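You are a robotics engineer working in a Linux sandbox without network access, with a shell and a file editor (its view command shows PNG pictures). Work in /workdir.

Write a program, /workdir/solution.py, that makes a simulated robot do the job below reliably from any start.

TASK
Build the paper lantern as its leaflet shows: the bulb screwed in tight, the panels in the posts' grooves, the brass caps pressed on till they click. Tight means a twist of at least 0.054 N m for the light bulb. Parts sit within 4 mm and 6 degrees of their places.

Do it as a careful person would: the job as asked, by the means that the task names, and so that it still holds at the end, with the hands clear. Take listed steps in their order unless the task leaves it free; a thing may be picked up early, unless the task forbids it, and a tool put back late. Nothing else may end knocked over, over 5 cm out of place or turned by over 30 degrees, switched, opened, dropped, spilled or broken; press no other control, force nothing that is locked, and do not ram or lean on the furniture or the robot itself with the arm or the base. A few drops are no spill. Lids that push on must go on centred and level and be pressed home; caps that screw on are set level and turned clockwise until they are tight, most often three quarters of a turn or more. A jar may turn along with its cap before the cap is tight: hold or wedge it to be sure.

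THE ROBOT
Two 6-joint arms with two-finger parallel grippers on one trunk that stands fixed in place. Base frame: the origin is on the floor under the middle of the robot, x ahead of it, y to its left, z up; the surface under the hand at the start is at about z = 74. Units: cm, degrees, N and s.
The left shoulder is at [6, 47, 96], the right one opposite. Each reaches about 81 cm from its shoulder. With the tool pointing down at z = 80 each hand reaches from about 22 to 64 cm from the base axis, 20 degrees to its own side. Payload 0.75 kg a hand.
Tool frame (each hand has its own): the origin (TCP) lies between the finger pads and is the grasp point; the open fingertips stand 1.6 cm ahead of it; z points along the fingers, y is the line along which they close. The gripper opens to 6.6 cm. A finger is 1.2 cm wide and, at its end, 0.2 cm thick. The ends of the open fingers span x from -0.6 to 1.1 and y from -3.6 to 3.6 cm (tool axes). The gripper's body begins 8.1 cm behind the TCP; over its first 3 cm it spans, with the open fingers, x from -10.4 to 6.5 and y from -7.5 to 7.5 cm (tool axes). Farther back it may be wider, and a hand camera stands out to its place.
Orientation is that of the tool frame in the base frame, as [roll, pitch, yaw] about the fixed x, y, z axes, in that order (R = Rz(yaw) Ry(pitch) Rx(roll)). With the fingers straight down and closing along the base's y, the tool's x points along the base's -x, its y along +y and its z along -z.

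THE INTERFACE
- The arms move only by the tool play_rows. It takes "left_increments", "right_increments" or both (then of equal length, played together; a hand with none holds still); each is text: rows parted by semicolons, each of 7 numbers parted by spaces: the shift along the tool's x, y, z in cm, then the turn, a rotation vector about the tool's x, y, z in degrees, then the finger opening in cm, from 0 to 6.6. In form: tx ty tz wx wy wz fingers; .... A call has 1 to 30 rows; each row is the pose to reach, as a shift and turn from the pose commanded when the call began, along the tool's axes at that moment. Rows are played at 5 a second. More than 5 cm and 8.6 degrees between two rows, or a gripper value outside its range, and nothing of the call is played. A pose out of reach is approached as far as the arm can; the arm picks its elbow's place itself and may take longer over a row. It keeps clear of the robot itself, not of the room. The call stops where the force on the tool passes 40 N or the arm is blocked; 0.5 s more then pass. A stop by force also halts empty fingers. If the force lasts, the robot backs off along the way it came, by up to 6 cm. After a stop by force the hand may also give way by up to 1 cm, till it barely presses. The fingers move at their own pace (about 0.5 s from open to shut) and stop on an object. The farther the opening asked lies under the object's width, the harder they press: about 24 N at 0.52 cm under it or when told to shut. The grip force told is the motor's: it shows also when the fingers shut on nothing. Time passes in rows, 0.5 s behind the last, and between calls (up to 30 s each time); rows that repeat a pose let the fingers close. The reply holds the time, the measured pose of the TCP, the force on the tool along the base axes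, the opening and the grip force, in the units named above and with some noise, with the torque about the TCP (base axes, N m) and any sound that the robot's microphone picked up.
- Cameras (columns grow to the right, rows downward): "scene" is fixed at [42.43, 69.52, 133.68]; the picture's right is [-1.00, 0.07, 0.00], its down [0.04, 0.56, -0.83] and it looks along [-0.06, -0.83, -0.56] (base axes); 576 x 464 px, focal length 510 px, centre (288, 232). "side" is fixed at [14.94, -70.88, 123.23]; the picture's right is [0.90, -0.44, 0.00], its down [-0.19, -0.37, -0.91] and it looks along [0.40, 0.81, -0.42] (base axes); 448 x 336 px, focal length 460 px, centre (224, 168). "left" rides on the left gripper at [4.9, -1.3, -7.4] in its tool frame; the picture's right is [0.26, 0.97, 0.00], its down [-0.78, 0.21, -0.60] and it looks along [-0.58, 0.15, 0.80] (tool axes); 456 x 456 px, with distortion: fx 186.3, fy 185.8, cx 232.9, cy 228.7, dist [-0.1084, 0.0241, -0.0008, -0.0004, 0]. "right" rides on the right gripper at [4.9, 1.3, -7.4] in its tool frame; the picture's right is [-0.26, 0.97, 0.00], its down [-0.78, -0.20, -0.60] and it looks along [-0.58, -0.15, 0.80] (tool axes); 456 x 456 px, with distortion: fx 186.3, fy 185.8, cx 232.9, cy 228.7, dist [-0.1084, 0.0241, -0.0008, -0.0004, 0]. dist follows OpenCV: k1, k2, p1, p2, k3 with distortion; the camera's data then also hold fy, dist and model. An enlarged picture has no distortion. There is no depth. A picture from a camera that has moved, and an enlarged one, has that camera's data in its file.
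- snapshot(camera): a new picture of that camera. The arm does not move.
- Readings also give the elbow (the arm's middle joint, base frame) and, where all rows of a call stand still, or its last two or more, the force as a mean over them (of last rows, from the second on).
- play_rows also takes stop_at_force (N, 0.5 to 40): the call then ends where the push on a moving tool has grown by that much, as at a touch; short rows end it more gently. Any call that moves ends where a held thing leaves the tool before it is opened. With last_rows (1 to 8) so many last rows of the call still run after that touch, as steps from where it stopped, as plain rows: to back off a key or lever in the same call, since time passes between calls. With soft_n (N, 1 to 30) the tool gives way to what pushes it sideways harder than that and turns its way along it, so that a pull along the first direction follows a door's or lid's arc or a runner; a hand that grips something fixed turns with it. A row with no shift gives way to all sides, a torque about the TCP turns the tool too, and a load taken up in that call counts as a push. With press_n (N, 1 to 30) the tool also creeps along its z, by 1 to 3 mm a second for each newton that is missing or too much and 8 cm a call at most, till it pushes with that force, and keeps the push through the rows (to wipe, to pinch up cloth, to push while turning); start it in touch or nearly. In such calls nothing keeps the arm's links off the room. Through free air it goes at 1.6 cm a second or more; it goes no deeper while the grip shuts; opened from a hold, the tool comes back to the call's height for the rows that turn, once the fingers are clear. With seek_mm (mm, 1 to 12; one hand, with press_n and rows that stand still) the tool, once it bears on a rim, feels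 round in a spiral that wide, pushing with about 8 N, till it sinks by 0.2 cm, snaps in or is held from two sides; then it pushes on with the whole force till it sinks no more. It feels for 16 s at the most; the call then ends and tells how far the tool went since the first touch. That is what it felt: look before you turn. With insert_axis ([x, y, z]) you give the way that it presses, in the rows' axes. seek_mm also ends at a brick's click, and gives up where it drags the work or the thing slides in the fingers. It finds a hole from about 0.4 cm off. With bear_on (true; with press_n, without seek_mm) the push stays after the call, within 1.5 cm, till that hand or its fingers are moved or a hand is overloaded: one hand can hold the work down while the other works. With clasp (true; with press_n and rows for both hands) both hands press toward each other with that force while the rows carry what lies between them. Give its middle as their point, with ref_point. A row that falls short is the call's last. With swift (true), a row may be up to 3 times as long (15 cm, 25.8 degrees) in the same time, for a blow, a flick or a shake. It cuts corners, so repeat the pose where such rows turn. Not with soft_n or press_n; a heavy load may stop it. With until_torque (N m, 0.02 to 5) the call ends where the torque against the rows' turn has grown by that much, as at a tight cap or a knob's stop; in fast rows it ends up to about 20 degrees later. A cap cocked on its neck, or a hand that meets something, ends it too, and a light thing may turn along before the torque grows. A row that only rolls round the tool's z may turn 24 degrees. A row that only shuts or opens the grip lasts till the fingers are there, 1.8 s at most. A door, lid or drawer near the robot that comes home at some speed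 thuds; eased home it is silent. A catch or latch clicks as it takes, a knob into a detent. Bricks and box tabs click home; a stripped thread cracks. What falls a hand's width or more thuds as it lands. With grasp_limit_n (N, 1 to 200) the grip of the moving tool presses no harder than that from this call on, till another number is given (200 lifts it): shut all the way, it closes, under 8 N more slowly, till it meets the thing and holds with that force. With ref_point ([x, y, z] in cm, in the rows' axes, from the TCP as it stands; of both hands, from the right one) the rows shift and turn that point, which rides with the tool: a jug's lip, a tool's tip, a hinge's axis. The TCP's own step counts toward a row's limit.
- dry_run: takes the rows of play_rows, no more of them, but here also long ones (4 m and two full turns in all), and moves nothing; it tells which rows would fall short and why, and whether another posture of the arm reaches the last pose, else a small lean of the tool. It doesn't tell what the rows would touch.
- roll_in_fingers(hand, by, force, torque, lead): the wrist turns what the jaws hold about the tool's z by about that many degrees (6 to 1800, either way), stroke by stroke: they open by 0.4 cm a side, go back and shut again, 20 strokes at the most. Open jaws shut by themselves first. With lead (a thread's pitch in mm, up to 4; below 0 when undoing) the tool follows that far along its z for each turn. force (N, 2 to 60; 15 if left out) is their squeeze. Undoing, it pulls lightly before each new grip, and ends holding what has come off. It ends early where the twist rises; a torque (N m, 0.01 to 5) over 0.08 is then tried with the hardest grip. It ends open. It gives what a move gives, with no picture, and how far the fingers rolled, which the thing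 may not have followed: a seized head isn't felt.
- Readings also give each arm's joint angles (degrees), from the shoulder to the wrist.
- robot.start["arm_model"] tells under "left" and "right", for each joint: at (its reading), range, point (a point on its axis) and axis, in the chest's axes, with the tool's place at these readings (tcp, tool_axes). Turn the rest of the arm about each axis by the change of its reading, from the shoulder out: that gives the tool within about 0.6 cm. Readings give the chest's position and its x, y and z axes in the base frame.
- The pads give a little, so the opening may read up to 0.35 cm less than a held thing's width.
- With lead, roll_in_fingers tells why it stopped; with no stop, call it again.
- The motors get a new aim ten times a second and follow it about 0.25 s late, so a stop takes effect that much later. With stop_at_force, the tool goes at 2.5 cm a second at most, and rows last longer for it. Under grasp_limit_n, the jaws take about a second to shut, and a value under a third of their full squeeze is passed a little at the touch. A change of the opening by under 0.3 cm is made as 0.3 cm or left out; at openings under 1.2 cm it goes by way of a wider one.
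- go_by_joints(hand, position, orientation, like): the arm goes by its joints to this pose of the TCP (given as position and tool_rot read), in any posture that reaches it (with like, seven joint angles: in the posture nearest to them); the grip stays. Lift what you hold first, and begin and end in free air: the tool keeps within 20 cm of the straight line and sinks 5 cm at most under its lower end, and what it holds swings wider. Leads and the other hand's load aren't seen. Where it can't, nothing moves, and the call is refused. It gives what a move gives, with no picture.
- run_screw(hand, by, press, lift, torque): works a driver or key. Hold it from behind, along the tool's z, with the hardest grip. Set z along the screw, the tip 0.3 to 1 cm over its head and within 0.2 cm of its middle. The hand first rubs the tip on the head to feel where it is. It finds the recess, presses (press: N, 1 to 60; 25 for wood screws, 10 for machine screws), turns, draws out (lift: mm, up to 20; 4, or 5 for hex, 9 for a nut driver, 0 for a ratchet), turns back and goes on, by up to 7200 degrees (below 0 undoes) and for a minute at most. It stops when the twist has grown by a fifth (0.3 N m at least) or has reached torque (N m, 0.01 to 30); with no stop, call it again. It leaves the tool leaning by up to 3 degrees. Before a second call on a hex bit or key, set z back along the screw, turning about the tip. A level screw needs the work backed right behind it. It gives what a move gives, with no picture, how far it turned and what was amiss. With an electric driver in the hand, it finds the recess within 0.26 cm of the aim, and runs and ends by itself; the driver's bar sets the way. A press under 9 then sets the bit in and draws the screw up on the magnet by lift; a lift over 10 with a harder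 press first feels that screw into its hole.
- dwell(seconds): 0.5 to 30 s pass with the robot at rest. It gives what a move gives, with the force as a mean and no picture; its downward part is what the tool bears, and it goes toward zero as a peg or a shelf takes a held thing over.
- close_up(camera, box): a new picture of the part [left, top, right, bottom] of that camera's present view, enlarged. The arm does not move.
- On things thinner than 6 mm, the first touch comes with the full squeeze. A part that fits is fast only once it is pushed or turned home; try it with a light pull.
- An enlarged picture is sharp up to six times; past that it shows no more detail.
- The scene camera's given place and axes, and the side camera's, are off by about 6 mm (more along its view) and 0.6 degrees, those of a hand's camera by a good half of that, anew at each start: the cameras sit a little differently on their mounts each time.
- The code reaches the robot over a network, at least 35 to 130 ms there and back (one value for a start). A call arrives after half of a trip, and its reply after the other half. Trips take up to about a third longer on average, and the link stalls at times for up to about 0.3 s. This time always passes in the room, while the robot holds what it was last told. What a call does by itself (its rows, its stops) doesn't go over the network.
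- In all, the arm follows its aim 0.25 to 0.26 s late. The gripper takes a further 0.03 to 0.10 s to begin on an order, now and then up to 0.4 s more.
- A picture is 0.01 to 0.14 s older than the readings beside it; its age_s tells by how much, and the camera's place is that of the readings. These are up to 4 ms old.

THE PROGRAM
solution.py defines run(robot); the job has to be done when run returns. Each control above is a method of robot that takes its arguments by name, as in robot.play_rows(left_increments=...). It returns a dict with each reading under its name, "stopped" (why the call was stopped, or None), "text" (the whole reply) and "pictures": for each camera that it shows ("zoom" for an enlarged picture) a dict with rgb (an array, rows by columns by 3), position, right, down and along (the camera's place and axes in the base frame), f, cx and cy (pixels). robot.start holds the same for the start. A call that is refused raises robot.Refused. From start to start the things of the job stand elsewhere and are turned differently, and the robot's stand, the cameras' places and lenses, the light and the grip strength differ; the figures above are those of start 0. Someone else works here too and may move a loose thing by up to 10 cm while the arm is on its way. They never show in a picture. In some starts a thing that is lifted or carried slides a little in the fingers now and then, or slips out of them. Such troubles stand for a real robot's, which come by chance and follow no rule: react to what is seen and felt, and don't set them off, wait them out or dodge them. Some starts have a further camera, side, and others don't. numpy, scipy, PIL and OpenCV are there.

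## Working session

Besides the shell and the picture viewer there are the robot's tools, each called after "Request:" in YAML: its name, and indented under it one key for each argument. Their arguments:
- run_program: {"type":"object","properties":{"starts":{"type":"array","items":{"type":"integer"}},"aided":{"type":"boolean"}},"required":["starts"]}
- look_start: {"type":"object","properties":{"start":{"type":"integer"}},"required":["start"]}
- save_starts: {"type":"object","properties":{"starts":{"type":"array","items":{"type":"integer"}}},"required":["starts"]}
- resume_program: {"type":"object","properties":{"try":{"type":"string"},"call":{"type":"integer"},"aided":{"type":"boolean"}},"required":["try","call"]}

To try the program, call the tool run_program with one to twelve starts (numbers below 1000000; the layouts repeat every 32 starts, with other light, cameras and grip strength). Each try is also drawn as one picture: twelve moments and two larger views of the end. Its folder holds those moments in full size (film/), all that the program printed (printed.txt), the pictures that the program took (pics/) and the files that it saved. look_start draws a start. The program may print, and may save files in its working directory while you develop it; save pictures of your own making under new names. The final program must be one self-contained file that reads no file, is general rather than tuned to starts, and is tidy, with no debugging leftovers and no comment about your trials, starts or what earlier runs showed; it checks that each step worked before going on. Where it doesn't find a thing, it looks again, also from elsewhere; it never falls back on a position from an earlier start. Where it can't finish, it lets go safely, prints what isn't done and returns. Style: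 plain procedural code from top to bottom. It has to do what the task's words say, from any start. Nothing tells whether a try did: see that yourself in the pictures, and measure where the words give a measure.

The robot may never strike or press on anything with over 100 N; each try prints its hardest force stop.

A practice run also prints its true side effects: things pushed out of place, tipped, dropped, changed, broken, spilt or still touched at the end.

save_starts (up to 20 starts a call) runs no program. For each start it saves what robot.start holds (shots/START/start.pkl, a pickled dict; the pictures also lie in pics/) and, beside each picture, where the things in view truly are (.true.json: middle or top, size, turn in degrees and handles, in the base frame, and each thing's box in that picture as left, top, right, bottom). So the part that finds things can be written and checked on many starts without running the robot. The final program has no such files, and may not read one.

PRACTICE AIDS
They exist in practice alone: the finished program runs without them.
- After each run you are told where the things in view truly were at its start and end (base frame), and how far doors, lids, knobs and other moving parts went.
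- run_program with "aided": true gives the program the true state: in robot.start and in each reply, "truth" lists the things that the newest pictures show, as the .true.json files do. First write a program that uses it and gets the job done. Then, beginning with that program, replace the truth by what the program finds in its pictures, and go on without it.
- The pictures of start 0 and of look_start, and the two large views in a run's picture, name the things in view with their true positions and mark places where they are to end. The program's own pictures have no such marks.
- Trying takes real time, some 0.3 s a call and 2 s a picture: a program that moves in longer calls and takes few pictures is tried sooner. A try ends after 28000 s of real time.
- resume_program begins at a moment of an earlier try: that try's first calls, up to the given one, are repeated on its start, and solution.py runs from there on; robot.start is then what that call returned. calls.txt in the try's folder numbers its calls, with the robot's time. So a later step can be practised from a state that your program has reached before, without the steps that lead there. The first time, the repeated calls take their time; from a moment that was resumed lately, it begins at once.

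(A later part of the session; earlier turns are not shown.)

```bash
cd /workdir; sed -n '814,947p' runs/032_start33/log.txt | awk '!/   see /||/REJECTED|WIDER|cap 4/' | sed 's/np.float64//g' | cut -c1-190 | head -100; grep -l "pop" runs/03*/log.txt runs/02[5-9]*/log.txt
```

```text
[605 1110s] ===== fit_next cap
[605 1110s] pick_up left cap 4 lean -20 az -89 at [-0.79  0.    1.91] [42.05  4.87 74.85] yaw 105.4 tilt 89.8
[607 1135s]    see 607 left cap 4 q0.81 n187 s2  [-0.13  0.04 -0.18] [ 0.   0.3 -0.1]
[614 1142s]    see 614 left cap 4 q0.96 n86 s1  [-0.11  0.01 -0.18] [ 1.1  1.  -0.7]
[614 1142s]   -> line_up None sd 0.157 mm [414.6  45.7 791.3] deg [-69.3  69.3  67.5]
[614 1142s]   -> pick_up width 1.58
[614 1142s] put_down left [40.94 -5.84 74.9 ] yaw 90.0 tilt 90.0
[616 1154s]    see 616 left cap 4 q0.96 n84 s0  [ 0.01 -0.    0.  ] [-0.2 -0.1  0.1]
[616 1154s]   -> line_up None sd 0.163 mm [408.4 -60.4 788.4] deg [-68.6  69.2  69.6]
[619 1158s]   -> hover mm [-1.9 -1.2  0.2] deg [-0.2 -0.2 -0.2]
[620 1160s]   -> ease_in mm [-2.  -2.3 -1.1] deg [ 0.2  0.3 -0.8] F [-0. -0. -1.] read [-3.9  5.6  4.8]
[620 1160s] let_go left cap 4 [41.17 -5.95 75.1 ] yaw 89.8 tilt 90.3 lean -20 az -89
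[623 1163s]    see 623 left cap 4 q0.81 n179 s0  [-0.04 -0.06 -0.12] [-0.3  0.4 -0. ]
[623 1163s] pick_up left cap 4 lean -20 az -90 at [-0.79  0.    1.91] [40.98 -5.94 74.9 ] yaw 90.3 tilt 90.4
[625 1164s]    see 625 scene cap 4 hidden
[625 1164s] lose cap 4
[625 1164s] !! Trouble: cap 4 is not where it was.
[626 1164s]    see 626 left cap 4 q0.00 n146 s0 REJECTED [0. 0. 0.] [0. 0. 0.]
[627 1164s]    see 627 side cap 4 q0.02 n51 s2 REJECTED [-0.14 -0.16 -0.03] [ 0.7 -0.8 -0. ]
[628 1164s]    see 628 left cap 4 q0.00 n146 s0 REJECTED [0. 0. 0.] [0. 0. 0.]
[630 1169s]    see 630 left cap 4 q0.00 n146 s0 REJECTED [0. 0. 0.] [0. 0. 0.]
[630 1169s]   -> is_at cap 4 False
[633 1169s]    see 633 side cap 4 q0.71 n47 s3  [ 0.02 -0.32  0.57] [ 0.7 -0.1  0. ]
[633 1169s]    see 633 side cap 4 q0.82 n69 s4  [-0.01 -0.25  0.76] [ 0.8  0.6 -0. ]
[633 1169s]    see 633 side cap 4 q0.70 n47 s15  [ 0.01 -0.03  0.74] [-28.3  -0.7   0. ]
[633 1169s]    see 633 side cap 4 q0.29 n55 s4 REJECTED [ 0.    0.44 -0.66] [-2.3  0.5 -0. ]
[633 1169s]    see 633 side cap 4 q0.25 n48 s1 REJECTED [-0.    0.4   0.11] [ 8.2 -0.1  0. ]
[633 1169s]    see 633 side cap 4 q0.81 n69 s13  [ 0.   -0.19  0.35] [-29.1   0.7   0.1]
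[633 1169s]    see 633 side cap 4 q0.29 n72 s4 REJECTED [ 0.01 -0.71 -0.52] [ 0.7 -0.1 -0. ]
[633 1169s]    see 633 side cap 4 q0.30 n68 s4 REJECTED [0.   0.79 0.34] [11.9 -1.1  0.1]
[633 1169s]    see 633 side cap 4 q0.80 n72 s22  [-0.01 -0.46  0.85] [30.5  0.5 -0.1]
[633 1169s]    see 633 side cap 4 q0.27 n51 s6 REJECTED [ 0.02 -0.39  0.65] [11.1  0.5  0. ]
[633 1169s]    see 633 side cap 4 q0.39 n44 s4 REJECTED [-0.01 -0.73 -0.31] [-14.1   0.3  -0. ]
[633 1169s]    see 633 side cap 4 q0.30 n52 s3 REJECTED [ 0.11 -0.55 -0.01] [-0.9 -2.6  0. ]
[633 1169s]   -> examine side camera cap 4 [40.44 -5.49] True [40.89 -6.09 74.86] yaw 89.5 tilt 90.4
[633 1169s] pick_up left cap 4 lean 30 az -90 at [-0.97  0.    1.52] [40.89 -6.09 74.86] yaw 89.5 tilt 90.4
[635 1181s]    see 635 left cap 4 q0.83 n190 s12  [-0.05 -0.06  0.31] [-0.8 -0.2 -0.2]
[643 1190s]    see 643 left cap 4 q0.88 n91 s1  [-0.1   0.06 -0.03] [ 1.4  1.5 -0.2]
[643 1190s]   -> line_up None sd 0.142 mm [405.7 -59.2 790.9] deg [-69.5  70.3  67.2]
[643 1190s]   -> pick_up width 1.58
[645 1196s]    reply play_rows stopped in row 9 (left hand): the held thing left the tool; the commanded pose is now the measured one
[646 1197s] lose cap 4
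[646 1197s] !! Trouble: cap 4 is no longer in the hand.
[647 1197s]    see 647 left cap 4 q0.10 n154 s1 REJECTED [-0.09  0.05 -0.09] [-0.1 -0.6  0.1]
[648 1197s]    see 648 side cap 4 q0.15 n64 s5 REJECTED [0.2  0.3  0.04] [-0.1 -0.7  0. ]
[649 1197s]    see 649 left cap 4 q0.09 n157 s0 REJECTED [ 0.02  0.01 -0.02] [ 0.1  0.6 -0. ]
[651 1202s]    see 651 left cap 4 q0.12 n126 s2 REJECTED [-0.15  0.01 -0.24] [-0.6 -0.1 -0. ]
[651 1202s]   -> is_at cap 4 False
[653 1202s]    see 653 scene cap 4 q0.68 n20 s4 REJECTED [-0.39  0.8  -0.01] [-0.4  0.4  0.1]
[653 1202s]    see 653 scene cap 4 q0.41 n41 s6 REJECTED [ 0.01  0.37 -0.96] [ 3.9  0.8 -0. ]
[653 1202s]    see 653 scene cap 4 q0.57 n23 s1 REJECTED [0.   0.05 0.39] [ 6.3 -0.1  0. ]
[653 1202s]    see 653 scene cap 4 q0.59 n20 s10 REJECTED [0.01 0.62 1.15] [-2.9  1.7 -0. ]
[653 1202s]    see 653 scene cap 4 q0.46 n37 s1  [ 0.    0.02 -0.39] [-1.4  1.2 -0. ]
[653 1202s]    see 653 scene cap 4 hidden
[653 1202s]    see 653 scene cap 4 q0.27 n39 s2 REJECTED [ 0.   -0.35  0.5 ] [0.2 0.7 0. ]
[653 1202s]    see 653 scene cap 4 q0.60 n24 s6 REJECTED [ 0.01 -0.12 -1.07] [-0.1  1.1 -0. ]
[653 1202s]    see 653 scene cap 4 q0.73 n26 s1 REJECTED [ 0.   -0.04 -0.18] [ 2.6 -1.5  0. ]
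[653 1202s]    see 653 scene cap 4 q0.46 n29 s5 REJECTED [ 0.01 -0.51  0.52] [4.7 2.  0. ]
[653 1202s]    see 653 scene cap 4 q0.55 n20 s4 REJECTED [0.   0.46 0.53] [13.4 -0.6 -0. ]
[653 1202s]   -> examine scene camera cap 4 [39.83 -7.03] False 
[655 1202s]    see 655 side cap 4 q0.32 n53 s8 REJECTED [ 0.01 -0.91 -0.9 ] [-5.8 -0.5  0. ]
[655 1202s]    see 655 side cap 4 q0.84 n46 s4  [-0.   -0.3  -0.09] [-16.3   0.3   0.1]
[655 1202s]    see 655 side cap 4 q0.35 n63 s3 REJECTED [ 0.   -0.12  0.03] [-13.6  -0.5  -0.1]
[655 1202s]    see 655 side cap 4 q0.31 n46 s1 REJECTED [-0.    0.11 -0.23] [-5.4 -0.5 -0. ]
[655 1202s]    see 655 side cap 4 q0.33 n30 s4 REJECTED [ 0.01 -0.78  0.4 ] [-9.5 -0.9  0.1]
[655 1202s]    see 655 side cap 4 q0.31 n56 s0 REJECTED [ 0.   -0.08 -0.06] [-4.1 -0.3  0. ]
[655 1202s]    see 655 side cap 4 q0.88 n44 s10  [-0.01  0.96 -0.02] [25.7  1.5 -0. ]
[655 1202s]    see 655 side cap 4 q0.36 n39 s1 REJECTED [ 0.01 -0.46 -0.21] [-4.3 -0.8 -0.1]
[655 1202s]    see 655 side cap 4 q0.32 n46 s2 REJECTED [ 0.01 -0.35 -0.46] [-5.   0.6 -0. ]
[655 1202s]    see 655 side cap 4 q0.35 n42 s1 REJECTED [0.   0.13 0.35] [ 3.  -0.4 -0. ]
[655 1202s]    see 655 side cap 4 q0.30 n36 s11 REJECTED [-0.19 -1.42 -0.02] [-0.2 -0.1 -0.1]
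[655 1202s]   -> examine side camera cap 4 [39.83 -6.03] True [38.97 -5.52 74.85] yaw -58.7 tilt 90.3
[655 1202s] pick_up right cap 4 lean 10 az 3 at [-0.99  0.13  1.3 ] [38.97 -5.52 74.85] yaw -58.7 tilt 90.3
[658 1217s]    see 658 right cap 4 q0.83 n212 s1  [-0.07 -0.   -0.07] [-0.3 -0.2  0. ]
[665 1224s]    see 665 right cap 4 q0.25 n211 s5 REJECTED [-0.04 -0.23  0.19] [-16.3  -4.7   0.6]
[666 1224s]    see 666 right cap 4 q0.28 n161 s2 REJECTED [0.33 0.17 0.22] [-11.8 -10.    8.8]
[666 1224s]   -> line_up None sd 0.931 mm [397.1 -56.9 791.1] deg [ 68.   69.5 -69.2]
[666 1224s]   -> pick_up width 2.41
[666 1224s] put_down right [ 55.62 -39.65  74.91] yaw 150.0 tilt 90.0
[667 1238s]    reply play_rows heard: pop, pop, pop
[669 1239s]    see 669 right cap 4 q0.32 n181 s2 REJECTED [-0.1   0.33  0.04] [-13.2   0.5   2.1]
[670 1239s]    see 670 side cap 4 q0.22 n57 s1 REJECTED [-0.02  0.47 -0.2 ] [1.3 9.  3.3]
[671 1239s]    see 671 right cap 4 q0.25 n183 s4 REJECTED [0.52 0.79 0.03] [-18.7   0.1   1.6]
[672 1239s]    see 672 side cap 4 q0.41 n39 s1 REJECTED [-0.25  0.11 -0.01] [-9.9  1.  -4. ]
[672 1239s]   -> line_up None sd 0.996 mm [ 556.6 -393.3  796.1] deg [-110.4   29.6  110.7]
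[674 1242s]   -> hover mm [ 0.6 -1.   0.5] deg [-0.1  0.1  0.2]
[675 1243s]   -> ease_in mm [ 0.4 -0.1  1.6] deg [ 0.2 -0.2  0.3] F [-0. -0. -1.] read [-3.  -0.7  6. ]
[675 1243s] let_go right cap 4 [ 55.49 -39.56  74.88] yaw 149.8 tilt 89.8 lean 10 az -121
[678 1246s]    see 678 right cap 4 q0.27 n160 s4 REJECTED [-0.04  0.66  0.22] [-1.1 -1.5  0. ]
[679 1246s]    see 679 side cap 4 q0.28 n66 s2 REJECTED [0.01 0.34 0.43] [-0.8 -0.3 -0. ]
[679 1246s] pick_up right cap 4 lean 40 az -30 at [-0.92  0.    1.68] [ 55.62 -39.65  74.91] yaw 150.0 tilt 90.0
[681 1251s]    see 681 right cap 4 q0.32 n184 s4 REJECTED [ 0.15 -0.16  0.56] [3.  0.5 0. ]
[682 1251s]    see 682 side cap 4 q0.24 n66 s2 REJECTED [0.01 0.31 0.43] [-2.9 -0.1 -0. ]
[682 1251s] lose cap 4
[682 1251s] !! Trouble: cap 4 is not where it was.
[683 1251s]    see 683 left cap 4 q0.13 n68 s5 REJECTED [-0.37 -0.37  0.29] [ 0.3  0.4 -0.1]
[684 1251s]    see 684 side cap 4 q0.00 n29 s0 REJECTED [-0. -0. -0.] [-0.  0. -0.]
[687 1263s]    see 687 right cap 4 q0.00 n95 s0 REJECTED [-0. -0. -0.] [ 0. -0. -0.]
[689 1267s]    see 689 right cap 4 q0.00 n152 s0 REJECTED [0. 0. 0.] [ 0. -0. -0.]
[689 1267s]   -> is_at cap 4 False
runs/032_start33/log.txt
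runs/032_start36/log.txt
```

```bash
cd /workdir; cat src/f_looking.py
```

```text
# ---------------------------------------------------------------- measuring parts in pictures

LEAST_QUALITY = 0.42


def screens(cell, camera, name):
    """The bodies that may hide a part from a camera."""
    bodies = [(pose_of(cell, other), shape_of(other)["boxes"]) for other in parts(cell) if other != name]
    for hand in HANDS:
        links = link_poses(shoulder(cell, hand), joints(cell, hand))
        if camera == hand + " camera":
            bodies += finger_bodies(links[6], cell["arms"][hand]["width"], np.arange(0, 9.1, 0.75))
        else:
            bodies += arm_bodies(hand, links, cell["arms"][hand]["width"])
    return bodies + GROUND + cell["scenery"][:2]


def sighting(cell, camera, name):
    """A part's pose before a camera, its sensitivity and covariance, and the screens in the part's axes."""
    pose, rows = relation(cell, camera, name)
    back = inverse(pose_of(cell, name))
    return (pose, rows, rows @ cell["doubt"] @ rows.T + PICTURE_DOUBT,
            [(back @ body, boxes) for body, boxes in screens(cell, camera, name)])


def measure(cell, view, name, leeway=None, least_count=0):
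    """Improves all estimates by a part's edges in a picture. Gives the match's quality, None if it is hidden.

    Where the match is poor, the part may have moved within the leeway (a covariance).
    """
    pose, rows, spread, hiding = sighting(cell, view["camera"], name)
    shape = PLAIN_POST if name in cell["unread"] else shape_of(name)
    fit = match_shape(view, shape, pose, spread, hiding)
    if fit is None or fit["count"] < least_count:
        return None
    if fit["quality"] < 0.55 and leeway is not None:
        wider = match_shape(view, shape, pose, spread + leeway, hiding)
        if wider and wider["count"] > (220 if name == "base" else 60) and wider["quality"] > max(0.5, fit["quality"] + 0.15):
            loosen(cell, name, leeway)
            fit, spread = wider, spread + leeway
    if fit["quality"] < LEAST_QUALITY - 0.1 * (name == "racks") or fit["surprise"] > 35:
        return 0.0
    absorb(cell, rows, spread, fit["information"], fit["twist"])
    return fit["quality"]


def slide_doubt(cell, name, shifts, turns_deg):
    """How a held part may move between the pads. One that is held by its ends may also tilt."""
    tilt = 1.2 + 6 * (abs(cell["poses"][name][1, 2]) > 0.7)
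    return doubt((shifts, 0.03, shifts), (tilt, turns_deg, tilt), inverse(cell["poses"][name]))


def resting_doubt(name, pose, shifts, turn_deg):
    """How a part may move on the table."""
    middle = shift(*corners_of_shape(shape_of(name), pose).mean(0))
    return doubt((shifts, shifts, 0.02), (0.1, 0.1, turn_deg), inverse(pose) @ middle) + doubt(0.03, 2) * (kind_of(name) in LYING)


def leeway_of(cell, name):
    """How a part may have moved unnoticed."""
    if cell["parents"][name] in HANDS:
        return slide_doubt(cell, name, 0.7, 8)
    if cell["parents"][name] is None:
        return resting_doubt(name, pose_of(cell, name), 0.7, 7)
    return doubt(0.1, 2)


def zoom_box(cell, camera, points):
    """The box of a camera's picture that shows the points, or as many of them as it can."""
    lens = cell["lenses"][camera]
    pixels = np.clip(to_pixels(lens, apply(inverse(pose_of(cell, camera)), points)), 0, lens["size"])
    low, high = pixels.min(0), pixels.max(0)
    half = lens["size"] / 2 * np.clip(((high - low) / lens["size"]).max(), 1 / 6, 1)
    middle = np.clip((low + high) / 2, half, lens["size"] - half)
    return np.round(np.r_[middle - half, middle + half]).astype(int)


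def round_about(points, radius):
    return (np.reshape(points, (-1, 1, 3)) + radius * np.r_[np.eye(3), -np.eye(3)]).reshape(-1, 3)


def corners_of_shape(shape, pose):
    return apply(pose, list(itertools.product(*zip(shape["boxes"].min((0, 1)), shape["boxes"].max((0, 1))))))


def corners_of(cell, name):
    return corners_of_shape(shape_of(name), pose_of(cell, name))


def take_view(cell, camera, points):
    """An enlarged picture of the place where these points are."""
    reply = cell["robot"].close_up(camera=camera.split()[0], box=zoom_box(cell, camera, points).tolist())
    return make_view(camera, reply["pictures"]["zoom"])


def look(cell, camera, names, points):
    """Measures the parts in one picture of the points. Gives each part's quality."""
    view = take_view(cell, camera, points)
    return {name: measure(cell, view, name, leeway_of(cell, name)) for name in names}


# ---------------------------------------------------------------- choosing where to look from

def imagine_view(cell, camera, points):
    lens, box = cell["lenses"][camera], zoom_box(cell, camera, points)
    scale = lens["size"][0] / (box[2] - box[0])
    return dict(lens, focal=lens["focal"] * scale, centre=(lens["centre"] - box[:2]) * scale)


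def imagine_look(cell, camera, names, points):
    """Lessens the doubts as a picture would. Gives the number of edge samples of each part."""
    view, counts = imagine_view(cell, camera, points), []
    for name in names:
        pose, rows, spread, hiding = sighting(cell, camera, name)
        samples = edge_samples(view, shape_of(name), pose, hiding)
        counts.append(len(samples[0]))
        if counts[-1] >= 30:
            _, normals, motion = sample_motion(view, pose, *samples[:2])
            slopes = (normals[:, None] @ motion)[:, 0]
            absorb(cell, rows, spread, 0.4 * slopes.T @ (slopes / sample_variance(view, pose, samples)[:, None]))
    return counts


def viewpoints(cell, hand, point, distances, margin, keep_off=(), count=40):
    """Postures, well clear of everything, in which the hand's camera has a point in sight."""
    rng, n = cell["random"], 2500
    mount, base = cell["poses"][hand + " camera"], shoulder(cell, hand)
    azimuth = heading(point - base[:3, 3]) + rng.normal(0, 50 * DEG, n)
    tools = (tool_turn(azimuth, rng.uniform(-25, 60, n) * DEG) @ turn_x(rng.normal(0, 20 * DEG, n))
             @ turn_z(rng.normal(0, 25 * DEG, n)))
    sight = unit(np.c_[rng.uniform(-0.5, 0.5, n), rng.uniform(-0.55, 0.25, n), np.ones(n)])
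    target = apply(mount, sight * rng.uniform(*distances, (n, 1)))
    tools[:, :3, 3] = point - (tools[:, :3, :3] @ target[:, :, None])[..., 0]
    qs = posture(base, tools)
    qs = qs[joint_room(qs) > 3 * DEG][:10 * count]
    if len(qs) == 0:
        return qs
    fixed = room(cell, more=other_arm(cell, hand) + list(keep_off))
    return qs[gaps(arm_at(cell, hand, qs), fixed, margin + 0.1) > margin][:count]


def imagine_at(cell, hand, q):
    trial = copy_of(cell)
    set_reading(trial, hand, q - joints(cell, hand) + cell["arms"][hand]["read"])
    return trial


def joint_travel(cell, hand, q):
    return np.linalg.norm((q - joints(cell, hand)) * JOINT_REACH, axis=-1)


def go_look(cell, hand, q):
    return travel(cell, hand, q, hold=1, opening=6.6)


def calibrate(cell, hand):
    """Looks at the base from very different postures, till the hand's true pose follows from its joints."""
    camera, done = hand + " camera", 0
    for _ in range(14):
        qs = viewpoints(cell, hand, apply(pose_of(cell, "base"), (0, 0, 3)), (20, 42), 5.5 if done < 3 else 4, count=120)
        gains = []
        for q in qs:
            trial = imagine_at(cell, hand, q)
            spread = sighting(trial, camera, "base")[2]
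            shown = imagine_look(trial, camera, ["base"], corners_of(cell, "base"))[0]
            gains.append(np.linalg.slogdet(spread)[1] - np.linalg.slogdet(sighting(trial, camera, "base")[2])[1]
                         - 20 * (shown < 400) - joint_travel(cell, hand, q) / (6 if done < 2 else 60))
        if len(qs) and go_look(cell, hand, qs[np.argmax(gains)]):
            check_places(cell, ["base"] * (done < 4))
            border = 1 + 2 * point_doubt(cell, camera, "base", [(0, 0, 0)])
            seen = look(cell, camera, ["base"], round_about(corners_of(cell, "base"), border))["base"]
            done += bool(seen)
            check_places(cell, ["base"] * (not seen))
        if done == 8:
            return
    insist(done > 4, f"the {hand} hand does not see the base")


def sharpen(cell, name, against, points, tolerance, names, helper=None, keep_off=(), rounds=4):
    """Looks at the named parts till some points of one are known well against another frame.

    The helper is a hand that may go elsewhere to look. Gives each part's best quality, None if it was hidden.
    """
    qualities, used = dict.fromkeys(names), set()
    for done in range(rounds):
        before = point_doubt(cell, against, name, points)
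        if done and before < tolerance:
            break
        shown = round_about(np.concatenate([corners_of(cell, part) for part in names]), 0.6)
        options = [(camera, None) for camera in cell["lenses"] if camera not in used]
        if helper:
            middle = apply(pose_of(cell, name), points).mean(0)
            options += [(helper + " camera", q) for q in viewpoints(cell, helper, middle, (14, 34), 3, keep_off, 20)]
        worth = []
        for camera, q in options:
            trial = copy_of(cell) if q is None else imagine_at(cell, helper, q)
            imagine_look(trial, camera, names, shown)
            effort = 0 if q is None else 0.15 + joint_travel(cell, helper, q) / 400
            worth.append(np.log(before / max(point_doubt(trial, against, name, points), 0.8 * tolerance)) - effort)
        if not options or (done and max(worth) < 0.05):
            break
        camera, q = options[np.argmax(worth)]
        if q is None or go_look(cell, helper, q):
            used.add(camera)
            for part, quality in look(cell, camera, names, shown).items():
                qualities[part] = quality if qualities[part] is None else max(qualities[part], quality or 0)
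    return qualities
```

```bash
cd /workdir; cat src/g_finding.py
```

```text
# ---------------------------------------------------------------- finding the parts: by colour, then by edges

KIT = ["base", "bulb", "frame"] + [f"{kind} {k}" for kind in ("post", "panel", "cap") for k in (1, 2, 3, 4)]
DARK, ORANGE, BRASS, PALE, WHITE = range(5)
LEAST_MERIT = {"racks": 0.72, "base": 0.8, "frame": 0.8, "bulb": 0.8, "post": 0.8, "cap": 0.92}
LOOKALIKES = {"racks": ["racks"], "base": ["frame"], "frame": ["base"], "bulb": ["base", "panel"], "cap": ["cap"],
              "post": ["post", "panel"]}
LYING = {"cap": shift(-1.35, 0, 0.85) @ turn_y(90 * DEG), "bulb": shift(-3.6, 0, 0.8) @ turn_y(79 * DEG)}


def grid_points(xs, ys, zs):
    return np.stack(combinations(xs, ys, zs), 1).astype(float)


def rim_points(x, y, z):
    points = grid_points(np.linspace(-x, x, 5), np.linspace(-y, y, 5), [z])
    return points[(np.abs(points[:, 0]) == x) | (np.abs(points[:, 1]) == y)]


def all_round(count, period=2 * np.pi):
    return np.arange(count) * period / count


def colour_pattern(kind):
    """How a part may rest on the table, and probes (points, colour, weight) that tell it by its colours.

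    The very first point is one that must show its colour.
    """
    if kind == "base":
        return turn_z(all_round(9, np.pi / 2)), [
            (grid_points([0, -0.8, 0.8], [0, -0.8, 0.8], [4]), PALE, 0.4), (rim_points(6.4, 6.4, 1.6), DARK, 0.7),
            (rim_points(8.8, 8.8, 1.2), DARK, -0.4)]
    if kind == "frame":
        return turn_z(all_round(18, np.pi)), [
            (grid_points([0, -2.5, 2.5], [0], [4]), DARK, 0.3), (rim_points(5.9, 5.9, 0.6), DARK, 0.8),
            (rim_points(7.8, 7.8, 0.5), DARK, -0.4), (grid_points([-2, 2], [-2.4, 0, 2.4], [0]), DARK, -0.25)]
    if kind == "racks":
        slots = [12, 16, 20, 24]
        return turn_z(np.arange(-6, 7, 2) * DEG), [
            (grid_points([0], [2.6, -2.6, 7.8, -7.8], [12, 3, 6, 9, 15, 16.8]), ORANGE, 0.7),
            (grid_points([0], [2.6, -2.6, 7.8, -7.8], [0.5, 18.6]), ORANGE, -0.1),
            (grid_points([-2.4, 0, 2.4], [-10.4, -5.2, 0, 5.2, 10.4], [6, 14]), ORANGE, -0.3),
            (np.r_[grid_points(slots, [2.2, 4.5, 6.8], [13.5]), grid_points(slots, [-0.1, 9.1], [4, 8, 12])], ORANGE, 0.6),
            (grid_points([10, 18, 26], [-1.8, 10.8], [6, 15]), ORANGE, -0.2)]
    if kind == "post":
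        return np.r_[turn_z(all_round(60)) @ shift(-8, 0, 0.8) @ turn_y(90 * DEG), turn_z(all_round(6, np.pi / 2))], [
            (grid_points([0], [0], [8, 0.5, 3, 5.5, 10.5, 13, 15, 16.8]), ORANGE, 1.1),
            (np.r_[grid_points([0], [-2, 2], [1, 5, 10, 15]), grid_points([0], [0], [-1.5])], ORANGE, -0.6)]
    if kind == "bulb":
        return turn_z(all_round(24)) @ LYING[kind], [
            (np.r_[grid_points([0], [0], [3.6, 2.3, 6.6]), grid_points([0], [-1.1, 1.1], [3.6, 5.6])], WHITE, 1.0),
            (np.r_[grid_points([0], [-2.7, 2.7], [2, 5.5]), grid_points([0], [0], [-1, 8.8])], WHITE, -0.6),
            (grid_points([0], [-1.3, 1.3], [0.4]), WHITE, -0.2)]
    return np.r_[turn_z(all_round(24)) @ LYING[kind], [np.eye(4)]], [
        (np.r_[grid_points([0], [0], [1.35, 0.4, 2.3]), grid_points([0], [-0.55, 0.55], [0.25, 1, 1.85])], BRASS, 1.1),
        (np.r_[grid_points([0], [-1.5, 1.5], [0.3, 1.3, 2.3]), grid_points([0], [0], [-0.9, 3.5])], BRASS, -0.6)]


def colour_layers(rgb):
    """Redness, yellowness and brightness, which shade changes little."""
    logs = np.log(cv2.GaussianBlur(rgb, (0, 0), 0.7).astype(np.float32) + 10)
    return np.array([logs[..., 0] - logs[..., 1], logs[..., 1] - logs[..., 2], logs.mean(2)])


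def colour_maps(view):
    """For each colour of the kit, how much each pixel has it. They are judged against the wood of the table."""
    layers = colour_layers(view["rgb"])
    wood = (np.abs(layers[0] - 0.15) < 0.09) & (np.abs(layers[1] - 0.25) < 0.11) & (layers[2] > 4)
    table = np.median(layers[:, wood], axis=1) if wood.mean() > 0.03 else np.array([0.15, 0.25, 4.8])
    red, yellow, bright = layers - table[:, None, None]

    def over(value, softness):
        return np.clip(0.5 + value / softness, 0, 1)

    pale = over(-0.045 - red, 0.05) * over(-0.04 - yellow, 0.07)
    return np.array([
        over(1.1 * red - yellow - 0.1, 0.06) * over(red + 0.125, 0.04) * over(0.07 - yellow, 0.1) * over(0.3 - bright, 0.4),
        over(red - 0.11, 0.07) * over(1.5 * red + 0.08 - yellow, 0.1) * over(yellow, 0.1),
        over(yellow - 1.5 * red - 0.15, 0.12) * over(yellow - 0.14, 0.1),
        pale * over(bright + 0.45, 0.3), pale * over(bright - 0.12, 0.25)])


def covered(cell, view, bodies):
    """Which pixels of an enlarged picture show one of the bodies."""
    pixels = grid_points(np.arange(1, view["size"][0], 3), np.arange(1, view["size"][1], 3), [1])
    ends = np.c_[(pixels[:, :2] - view["centre"]) / view["focal"], pixels[:, 2]] * 300
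    hit = np.zeros(len(ends), bool)
    for body, boxes in bodies:
        camera = inverse(body) @ pose_of(cell, view["camera"])
        hit |= blocked(apply(camera, ends), camera[:3, 3], boxes)
    coarse = hit.reshape(len(range(1, view["size"][0], 3)), -1).T.astype(np.uint8)
    return cv2.resize(coarse, view["size"].tolist(), interpolation=cv2.INTER_NEAREST) > 0


def unexplained_colours(cell, view, kind):
    """The picture's colour maps without the known things that look like a kind of part."""
    known = [(pose_of(cell, name), shape_of(name)["boxes"]) for name in parts(cell, *LOOKALIKES[kind])
             if name not in cell["lost"]]
    known = grown(known, 0.45) + grown(cell["scenery"][:2], 1.5) * (kind != "cap")
    return colour_maps(view) * ~covered(cell, view, known + [(pose, boxes[:1]) for pose, boxes in cell["scenery"][2:]] * (kind == "cap"))


def colour_at(cell, view, colour_map, points):
    """How much of a colour the picture shows at points of the room; nothing where they lie outside it."""
    seen = apply(inverse(pose_of(cell, view["camera"])), points)
    pixels = np.clip(to_pixels(view, seen) + 0.5, 0, view["size"] - 1).astype(int)
    return colour_map[pixels[..., 1], pixels[..., 0]] * inside_picture(view, seen, 0)


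def colour_score(cell, view, maps, probes, poses):
    return sum(weight * colour_at(cell, view, maps[colour], apply(poses, points)).mean(-1)
               for points, colour, weight in probes)


def colour_guesses(cell, view, maps, kind, places):
    """Poses of a part at the places on the table, with how well each suits the picture's colours; best first."""
    rests, probes = colour_pattern(kind)
    middles = np.unique(apply(rests, probes[0][0][0]).round(), axis=0)
    places = places[colour_at(cell, view, maps[probes[0][1]], places[:, None] + middles).max(1) > 0.3]
    scores = np.array([colour_score(cell, view, maps, probes, shift(*places.T) @ rest) for rest in rests])
    rest, place = np.unravel_index(np.argsort(-scores.ravel())[:6000], scores.shape)
    return shift(*places[place].T) @ rests[rest], scores[rest, place], places[place]


def enter_part(cell, camera, name, pose):
    """Enters a part about where a camera shows it."""
    if name == "base" and name in cell["poses"]:
        pose = max(pose @ turn_z(all_round(4)), key=lambda turned: turned[:3, 0] @ cell["poses"][name][:3, 0])
    corners = corners_of_shape(shape_of(name), pose)
    axes, error = inverse(pose) @ shift(*corners.mean(0)), min(0.3 + 0.05 * np.ptp(corners, axis=0).max(), 1.2)
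    set_frame(cell, name, pose, doubt((8, 8, 0.02), (0.1, 0.1, 40), axes) + doubt(0.03, 2) * (kind_of(name) in LYING))
    rows = relation(cell, camera, name)[1]
    near = doubt((error, error, 50), (200, 200, 2 if name == "racks" else 9), axes)
    absorb(cell, rows, rows @ cell["doubt"] @ rows.T + PICTURE_DOUBT, np.linalg.inv(near))
    if kind_of(name) == "post":
        cell["unread"][name] = np.zeros(2)


def fill_racks(cell):
    for name, place in SLOTS.items():
        loose = doubt((0.15, 0.08, 0.03), (2, 0.15, 0.7)) if "panel" in name else doubt((0.08, 0.08, 0.03), (0.5, 0.5, 2))
        set_frame(cell, name, place, loose, "racks")
    cell["unread"] = {post: np.zeros(2) for post in parts(cell, "post")}


def examine(cell, camera, name, guess, spot):
    """Takes a close picture of a guess, and enters the part if both its edges and its colours are there."""
    kind, corners = kind_of(name), corners_of_shape(shape_of(name), guess)
    view = take_view(cell, camera, round_about(np.r_[corners, corners + 15 * Z * (name == "racks")], 1.8))
    maps, probes = unexplained_colours(cell, view, kind), colour_pattern(kind)[1]
    steps = np.arange(-2, 2.1, 0.2) * (1.7 if name == "racks" else 1)
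    places = grid_points(spot[0] + steps, spot[1] + steps, [TABLE])
    poses, scores, _ = colour_guesses(cell, view, maps, kind, places)
    poses, best, best_merit = poses[scores > max(0.3, scores.max(initial=0) - 0.4)], None, LEAST_MERIT[kind]
    for _ in range(12):
        if len(poses) == 0:
            break
        trial = copy_of(cell)
        enter_part(trial, camera, name, poses[0])
        quality = measure(trial, view, name, least_count=36) or 0
        merit = quality + 0.5 * colour_score(trial, view, maps, probes, pose_of(trial, name))
        middle = corners_of(trial, name).mean(0)[None] * (1, 1, 0) + TABLE * Z
        if quality and merit > best_merit and free_places(trial, middle, 0.3, [name, *cell["lost"]], False)[0]:
            best, best_merit = trial, merit
        poses = poses[np.trace(poses[:, :3, :3] @ poses[0, :3, :3].T, axis1=1, axis2=2) < 1 + 2 * np.cos(20 * DEG)]
    if best and name == "racks":
        set_frame(cell, name, best["poses"][name], doubt((0.3, 0.3, 0.03), (0.1, 0.1, 1)))
    elif best:
        cell.update(best, arms=cell["arms"])
    return best is not None


def free_places(cell, places, radius, without, scenery=True):
    """Which places on the table have no known thing within a radius."""
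    poses, halves = box_list(GROUND[1:] + cell["scenery"] * scenery + loose_bodies(cell, without))
    local = ((places[:, None, None] + 1.2 * Z - poses[:, None, :3, 3]) @ poses[:, :3, :3])[:, :, 0]
    return np.linalg.norm(np.maximum(np.abs(local) - halves, 0), axis=2).min(1) > radius


def search_view(cell, camera, missing, places):
    """Looks for the missing parts in one camera's picture of these places. Gives those that are still missing."""
    view = take_view(cell, camera, places)
    missing = list(missing)
    for kind in dict.fromkeys(kind_of(name) for name in missing):
        poses, scores, spots = colour_guesses(cell, view, unexplained_colours(cell, view, kind), kind,
                                              places[free_places(cell, places, 0.5, missing)])
        left, misses = scores > 0.42, 0
        while left.any() and misses < 3 and kind in map(kind_of, missing):
            best, name = np.argmax(left), next(name for name in missing if kind_of(name) == kind)
            if examine(cell, camera, name, poses[best], spots[best]):
                missing.remove(name)
            else:
                misses += 1
            left &= np.linalg.norm(spots - spots[best], axis=1) > (2.4 if kind == "cap" else 5)
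    return missing


def in_sight(cell, camera, points, name=None):
    """Which points, of the room or within a part, a camera sees, and not from too far."""
    pose = pose_of(cell, camera)
    seen = apply(inverse(pose), points)
    lens = cell["lenses"][camera]
    sighted = inside_picture(lens, seen, 20) & (np.linalg.norm(seen, axis=1) < lens["focal"][0] / 3.6)
    for body, boxes in screens(cell, camera, name):
        sighted &= ~blocked(apply(inverse(body), points), apply(inverse(body), pose[:3, 3]), boxes)
    return sighted


def bench(cell):
    """The places on the table where a part of the kit may be."""
    if "racks" in cell["poses"]:
        return apply(pose_of(cell, "racks"), grid_points(np.arange(-9, 42, 0.5), np.arange(-49, 28, 0.5), [0]))
    return grid_points(np.arange(23, 72, 0.5), np.arange(-62, 48, 0.5), [TABLE])


def fixed_cameras(cell):
    return [camera for camera in cell["lenses"] if camera.split()[0] not in HANDS]


def free_hands(cell):
    return [hand for hand in HANDS if not cell["arms"][hand]["holds"]]


def nearest_free_hand(cell, name):
    middle = pose_of(cell, name)[:3, 3]
    return min(free_hands(cell), key=lambda hand: np.linalg.norm(pose_of(cell, hand)[:3, 3] - middle))


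def find_parts(cell, missing, near=None, rounds=10):
    """Searches the table, or its part near a point, for parts. Gives those that were not found."""
    places = bench(cell)
    places = places if near is None else places[np.linalg.norm(places - near, axis=1) < 16]
    samples = cell["random"].permutation(places)[::20]
    samples = samples[free_places(cell, samples, 1, missing)] + Z
    unseen = np.ones(len(samples))
    cameras = fixed_cameras(cell) + [hand + " camera" for hand in HANDS if near is not None]
    for turn in range((len(cameras) + rounds) * (len(samples) > 0)):
        if not missing:
            break
        if turn < len(cameras):
            camera = cameras[turn]
        else:
            target = samples[cell["random"].choice(len(samples), p=unseen / unseen.sum())]
            options = [(hand, q) for hand in free_hands(cell) for q in viewpoints(cell, hand, target, (28, 48), 4, count=20)]
            if not options:
                continue
            hand, q = max(options, key=lambda option: unseen @ in_sight(
                imagine_at(cell, *option), option[0] + " camera", samples))
            if not go_look(cell, hand, q):
                continue
            camera = hand + " camera"
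        sighted = in_sight(cell, camera, samples)
        if sighted.any():
            unseen[sighted] *= 0.15 if turn >= len(cameras) else 0.5
            missing = search_view(cell, camera, missing, places[cKDTree(samples[sighted]).query(places)[0] < 5])
    return missing


def locate_racks(cell):
    """Looks at the row of posts from its side, which tells best where the racks are, and enters what stands in them."""
    rack = pose_of(cell, "racks")
    fronts = apply(rack, grid_points([-1.5], [-10, -5, 0, 5, 10], [3, 10, 19]))

    def worth(option):
        trial, camera = imagine_at(cell, *option), option[0] + " camera"
        sight = unit(fronts.mean(0) - pose_of(trial, camera)[:3, 3])
        return in_sight(trial, camera, fronts).mean() + 0.5 * sight @ rack[:3, 0] - joint_travel(cell, *option) / 600

    options = [(hand, q) for hand in HANDS for q in viewpoints(cell, hand, fronts.mean(0), (26, 42), 4.5)]
    hand, q = max(options, key=worth, default=(None, None))
    insist(hand and go_look(cell, hand, q), "no free way")
    trial = dict(copy_of(cell), scenery=[])
    for name in ["racks", *SLOTS]:
        del trial["poses"][name]
    insist(examine(trial, hand + " camera", "racks", rack, rack[:3, 3]), "the racks are not seen")
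    fill_racks(trial)
    set_scenery(trial)
    shown = round_about(np.concatenate([corners_of(trial, name) for name in SLOTS]), 1)
    seen = look(trial, hand + " camera", list(SLOTS), shown)
    insist(sum((seen[post] or 0) > 0.55 for post in parts(trial, "post")) >= 3, "the posts are not seen")
    cell.update(trial, arms=cell["arms"])
    for camera in fixed_cameras(cell):
        look(cell, camera, list(SLOTS), shown)


def is_at(cell, name, pose, parent):
    """Looks whether a lost part is at this pose on a parent, and enters it there if so."""
    lost = {key: cell[key][name] for key in ("poses", "parents", "lost")}
    set_frame(cell, name, pose, doubt(0.15, 2), parent)
    points = shape_of(name)["boxes"][0]
    for helper in (None, nearest_free_hand(cell, name)):
        if (sharpen(cell, name, parent, points, 0.05, [name], helper, rounds=2)[name] or 0) > 0.6:
            return True
        set_frame(cell, name, pose, doubt(0.15, 2), parent)
    for key, value in lost.items():
        cell[key][name] = value
    return False


def find_turned(cell):
    """Looks whether the base is still about where it was, but turned, and enters it so if it is."""
    inner = apply(pose_of(cell, "base"), rim_points(6, 6, BASE_TOP + 0.2))
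    for camera in sorted(cell["lenses"], key=lambda camera: -in_sight(cell, camera, inner, "base").mean())[:2]:
        view, trials = take_view(cell, camera, round_about(corners_of(cell, "base"), 3.5)), []
        for angle in np.arange(-45, 31, 15) * DEG:
            trial = copy_of(cell)
            turn_frame(trial, "base", angle)
            loosen(trial, "base", doubt((0.4, 0.4, 0.02), (0.1, 0.1, 6)))
            trials.append((measure(trial, view, "base", least_count=220) or 0, trial))
        quality, trial = max(trials, key=lambda option: option[0])
        if quality > 0.52:
            cell.update(trial, arms=cell["arms"])
            cell["lost"].pop("base", None)
            return True
    return False


def locate_lost(cell):
    """Seeks each lost part where it last rested, near where it was lost, and then anywhere."""
    for name, spot in list(cell["lost"].items()):
        if not (find_turned(cell) if name == "base" else name in cell["rested"] and is_at(cell, name, *cell["rested"][name])):
            insist(kind_of(name) in LOOKALIKES and not (find_parts(cell, [name], spot, 5) and find_parts(cell, [name])),
                   f"{name} is not found")
        if name in cell["unread"]:
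            read_grooves(cell)


def check_places(cell, names):
    """Looks with the fixed cameras whether parts are still where they were, and seeks those that are not."""
    for name in names:
        points, quality = round_about(corners_of(cell, name), 1.5), None
        inner = (corners_of(cell, name) + corners_of(cell, name).mean(0)) / 2
        for camera in fixed_cameras(cell):
            if not quality and in_sight(cell, camera, inner, name).mean() > 0.7:
                quality = look(cell, camera, [name], points)[name]
        if quality == 0:
            lose(cell, name)
    locate_lost(cell)


def set_scenery(cell):
    """Keeps the arms off what is no part of the job: the leaflets behind the kit and the other kits beside it."""
    if "racks" not in cell["poses"]:
        cell["scenery"], cell["ceiling"] = [], [(np.eye(4), np.array([((22, -90, 70), (90, 90, 93)),
                                                                       ((66, -90, 70), (90, 90, 108))], float))]
        return
    rack = pose_of(cell, "racks")
    leaning = np.array([((0, 0, 0), (12, 100, 34))], float)
    cell["scenery"] = [(rack @ shift(33.7, -25, 0) @ turn_y(28 * DEG), leaning),
                       (rack @ shift(28.5, -149, 0) @ turn_y(28 * DEG), leaning),
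                       (rack, np.array([((-1, -110, 0), (20, -43.2, 8.6)), ((-2, -110, 0), (20.7, -42.7, 1.7)),
                                        ((-9, -110, 0), (-1, -53, 5)), ((-1.8, -36.6, 0), (2.7, -32.5, 2)),
                                        ((2.5, 15.2, 0), (26, 38, 5.5)), ((-9, 32, 0), (34, 90, 12))], float))]
    cell["ceiling"] = []


# ---------------------------------------------------------------- which way the posts' grooves face
# Of two opposite sides of a post, just one is grooved. So each side that is seen tells about one axis.

def sides_in_view(cell, view, name):
    """For each side of a post, rows of three pixels: on its middle line and on the strips beside a groove there."""
    pose, _, _, hiding = sighting(cell, view["camera"], name)
    sides = []
    for turn in turn_z(all_round(4)):
        side = pose @ turn
        points = edge_samples(view, GROOVE_LINE, side, [(turn.T @ body, boxes) for body, boxes in grown(hiding, 0.4)])[0]
        eye = inverse(side)[:3, 3]
        width = 0.6 * np.cos(heading(eye)) * view["focal"][0] / np.linalg.norm(eye - 9 * Z)
        points = points[np.full(len(points), width > 4 and abs(heading(eye)) < 55 * DEG)]
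        sides.append(to_pixels(view, apply(side, points[:, None] + np.outer((0, -0.55, 0.55), Y))))
    return sides


def note_grooves(cell, view, name):
    """Adds a picture's evidence on a post's grooves; with enough of it, turns the post's axes to face them."""
    signs, red = cell["unread"][name].copy(), np.log(cv2.GaussianBlur(view["rgb"], (0, 0), 0.7)[..., 0] + 10.0)
    for k, pixels in enumerate(sides_in_view(cell, view, name)):
        if len(pixels):
            columns, rows = np.clip(pixels + 0.5, 0, view["size"] - 1).astype(int).T
            darker = np.median((red[rows[1:], columns[1:]] - red[rows[0], columns[0]]).min(0))
            signs[k % 2] += np.clip((darker - 0.22) / 0.18, -1, 1) * min(len(pixels) / 25, 1) * (1 if k < 2 else -1)
    cell["unread"][name] = signs
    if np.abs(signs).min() > 0.7:
        turn_frame(cell, name, heading(np.sign(signs)) - np.pi / 4)
        del cell["unread"][name]


def read_grooves(cell):
    for _ in range(8):
        posts = list(cell["unread"])
        if not posts:
            return
        shown = round_about(np.concatenate([corners_of(cell, post) for post in posts]), 0.5)
        options = [(hand, q) for hand in free_hands(cell) for q in viewpoints(cell, hand, shown.mean(0), (16, 36), 3, count=25)]
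        worth = []
        for hand, q in options:
            trial = imagine_at(cell, hand, q)
            view = imagine_view(trial, hand + " camera", shown)
            news = [min(len(pixels) / 30, 1) for post in posts for k, pixels in enumerate(sides_in_view(trial, view, post))
                    if abs(cell["unread"][post][k % 2]) <= 0.7]
            worth.append(sum(news) - joint_travel(cell, hand, q) / 200)
        hand, q = options[np.argmax(worth)] if options else (None, None)
        if hand and go_look(cell, hand, q):
            view = take_view(cell, hand + " camera", shown)
            for post in [post for post in posts if measure(cell, view, post, leeway_of(cell, post))]:
                note_grooves(cell, view, post)
    insist(not cell["unread"], "the grooves of the posts are not seen")
```

```bash
cd /workdir; cat dev/calls.py | head -20; python3 dev/calls.py 032_start33 right 660 669 | cut -c1-220 | head -14; grep -n -B25 -A12 "pop" runs/032_start36/log.txt | awk '!/   see /||/REJECTED|WIDER/' | cut -c1-190 | head -50; ls runs/032_start33/film | head -20
```

```text
import pickle,sys,glob,numpy as np
for n,k,kw,r in pickle.load(open(glob.glob(f'/workdir/runs/{sys.argv[1]}*/calls.pkl')[0],'rb')):
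    h=sys.argv[2]
    if int(sys.argv[3])<=n<=int(sys.argv[4]): print(n,k[:4],len(kw.get(h+'_increments','').split(';')),r[h+'_position'],r[h+'_tool_rot'],r[h+'_width'],r[h+'_grasp_force'],r[h+'_force'],r[h+'_ft_torque'])
660 play 3 [39.73, -5.72, 76.11] [178.8, 10.0, -178.8] 5.05 0.0 [-6.2, -5.6, 3.1] [-0.18, -0.01, -0.08]
661 play 1 [39.71, -5.79, 76.08] [178.7, 10.5, -178.4] 5.02 0.1 [5.6, 9.8, -2.8] [-0.16, 0.04, -0.01]
662 play 1 [39.69, -5.91, 76.08] [178.7, 10.2, -178.8] 5.02 0.1 [3.8, 7.1, -3.8] [0.14, -0.14, 0.06]
663 play 3 [39.76, -6.18, 76.01] [178.8, 10.1, -179.0] 2.41 30.5 [5.2, 7.3, 1.0] [-0.04, 0.01, 0.02]
664 play 6 [39.86, -6.46, 80.27] [179.5, 9.7, -179.3] 2.41 30.1 [1.1, 1.6, -5.9] [0.2, -0.1, 0.08]
667 play 30 [54.46, -37.99, 82.13] [179.4, 9.6, 65.4] 2.41 29.7 [-1.4, -0.5, 2.0] [-0.01, -0.03, 0.03]
668 play 3 [54.36, -38.71, 80.56] [179.9, 9.3, 60.0] 2.41 30.6 [0.1, 0.4, 2.7] [-0.07, 0.2, -0.02]
757-[609 1122s]   -> line_up frame sd 0.055 mm [-51.8 -56.7  41.7] deg [-0.9 -0.7  0.4]
758-[611 1124s]   -> hover mm [ 1.  -0.1  0.1] deg [ 0.1  0.  -0. ]
759-[612 1126s]   -> ease_in mm [-0.8 -0.4 -3.4] deg [-0.2  0.8  0.1] F [-0.  -0.  -1.5] read [-0.8 -1.   3.8]
762-[613 1126s]   -> line_up frame sd 0.077 mm [-55.3 -54.9  11.1] deg [ 0.1  0.2 -0.1]
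763-[613 1126s] let_go right cap 3 [50.67  0.17 91.5 ] yaw 88.3 tilt 0.5 lean -49 az 88
766-[616 1130s]   -> is_seated cap 3 2 True mm [-0.6  0.8  2. ] deg [ 0.5 -0.2  0.1]
767-[616 1130s] CHECKPOINT fit_next 13
768-[616 1130s] ===== press_cap cap 3
769-[616 1130s]   -> pressing_pose left opening 0.82 x [-0.71 -0.71 -0.  ] y [-0.65  0.65 -0.38] z [ 0.27 -0.27 -0.92]
771-[627 1150s]   press tips mm [ 0.3 -1.6  1.8] [50.51  0.29 94.19] F [ 0.42 -0.41 -1.38] read [ 0.3 -1.1  2.4] w 0.89 0.00
772-[628 1152s]   press tips mm [-1.6  0.8 -2.6] [50.31  0.53 93.75] F [-0. -0. -5.] read [ 6.1 -6.  12.6] w 0.96 2.70
773-[629 1153s]   press tips mm [-1.8  1.  -2.6] [50.4   0.49 93.75] F [-0. -0. -8.] read [-7.   8.1  6.2] w 0.96 2.70
774-[630 1154s]   press tips mm [-1.9  1.7 -2.9] [50.45  0.52 93.72] F [ -0.  -0. -11.] read [-0.5  0.6 13.8] w 0.99 3.00
775-[631 1155s]   press tips mm [-2.6  2.2 -3.3] [50.39  0.52 93.68] F [ -0.  -0. -14.] read [ 7.1 -6.7 18.9] w 1.02 4.50
776-[632 1156s]   press tips mm [-3.9  3.3 -3.6] [50.32  0.58 93.65] F [ -0.  -0. -17.] read [-5.1  6.  16.4] w 1.02 5.20
777-[633 1157s]   press tips mm [-5.1  4.3 -3.7] [50.31  0.59 93.64] F [ -0.  -0. -20.] read [-0.7 -0.3 22. ] w 1.06 4.80
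778-[634 1158s]   press tips mm [-6.2  5.4 -4. ] [50.32  0.6  93.61] F [ -0.  -0. -23.] read [-10.5  10.8  21.2] w 1.06 5.60
779-[635 1159s]   press tips mm [-6.9  6.  -4.1] [50.36  0.54 93.6 ] F [ -0.  -0. -26.] read [-11.9  11.4  24. ] w 1.06 6.40
780-[636 1160s]   press tips mm [-8.   6.8 -4.5] [50.33  0.56 93.56] F [ -0.  -0. -29.] read [-9.1  9.6 27.3] w 1.09 15.70
781:[637 1162s]    reply play_rows heard: snap, pop | stopped in row 2 (left hand): the force on the tool passed its limit at 40 N (the readings are from after the stop); the commanded pose 
782-[638 1163s]    reply go_by_joints heard: snap
783-[638 1163s]   press tips mm [ -9.2   7.6 -16.7] [50.31  0.56 92.34] F [ -0.  -0. -32.] read [  9.7 -10.1   5.6] w 1.85 32.90
784-[639 1165s]   press tips mm [ -1.7   2.8 -12.1] [50.3   0.72 92.8 ] F [0. 0. 0.] read [ 14.6 -13.7  -1.3] w 1.88 32.90
789-[643 1174s]   -> cap_gap cap 3 gap mm 0.24 sd 0.022 snaps 2
790-[643 1174s] CHECKPOINT press_cap 13
791-[643 1174s] ===== fit_next cap
792-[643 1174s] pick_up right cap 1 lean 0 az 174 at [-0.95  0.    1.  ] [30.79 -0.78 74.86] yaw 4.7 tilt 90.1
00_0s.png
01_43s.png
02_97s.png
03_128s.png
04_210s.png
05_307s.png
06_424s.png
07_597s.png
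08_834s.png
09_974s.png
10_1155s.png
11_1339s.png
```

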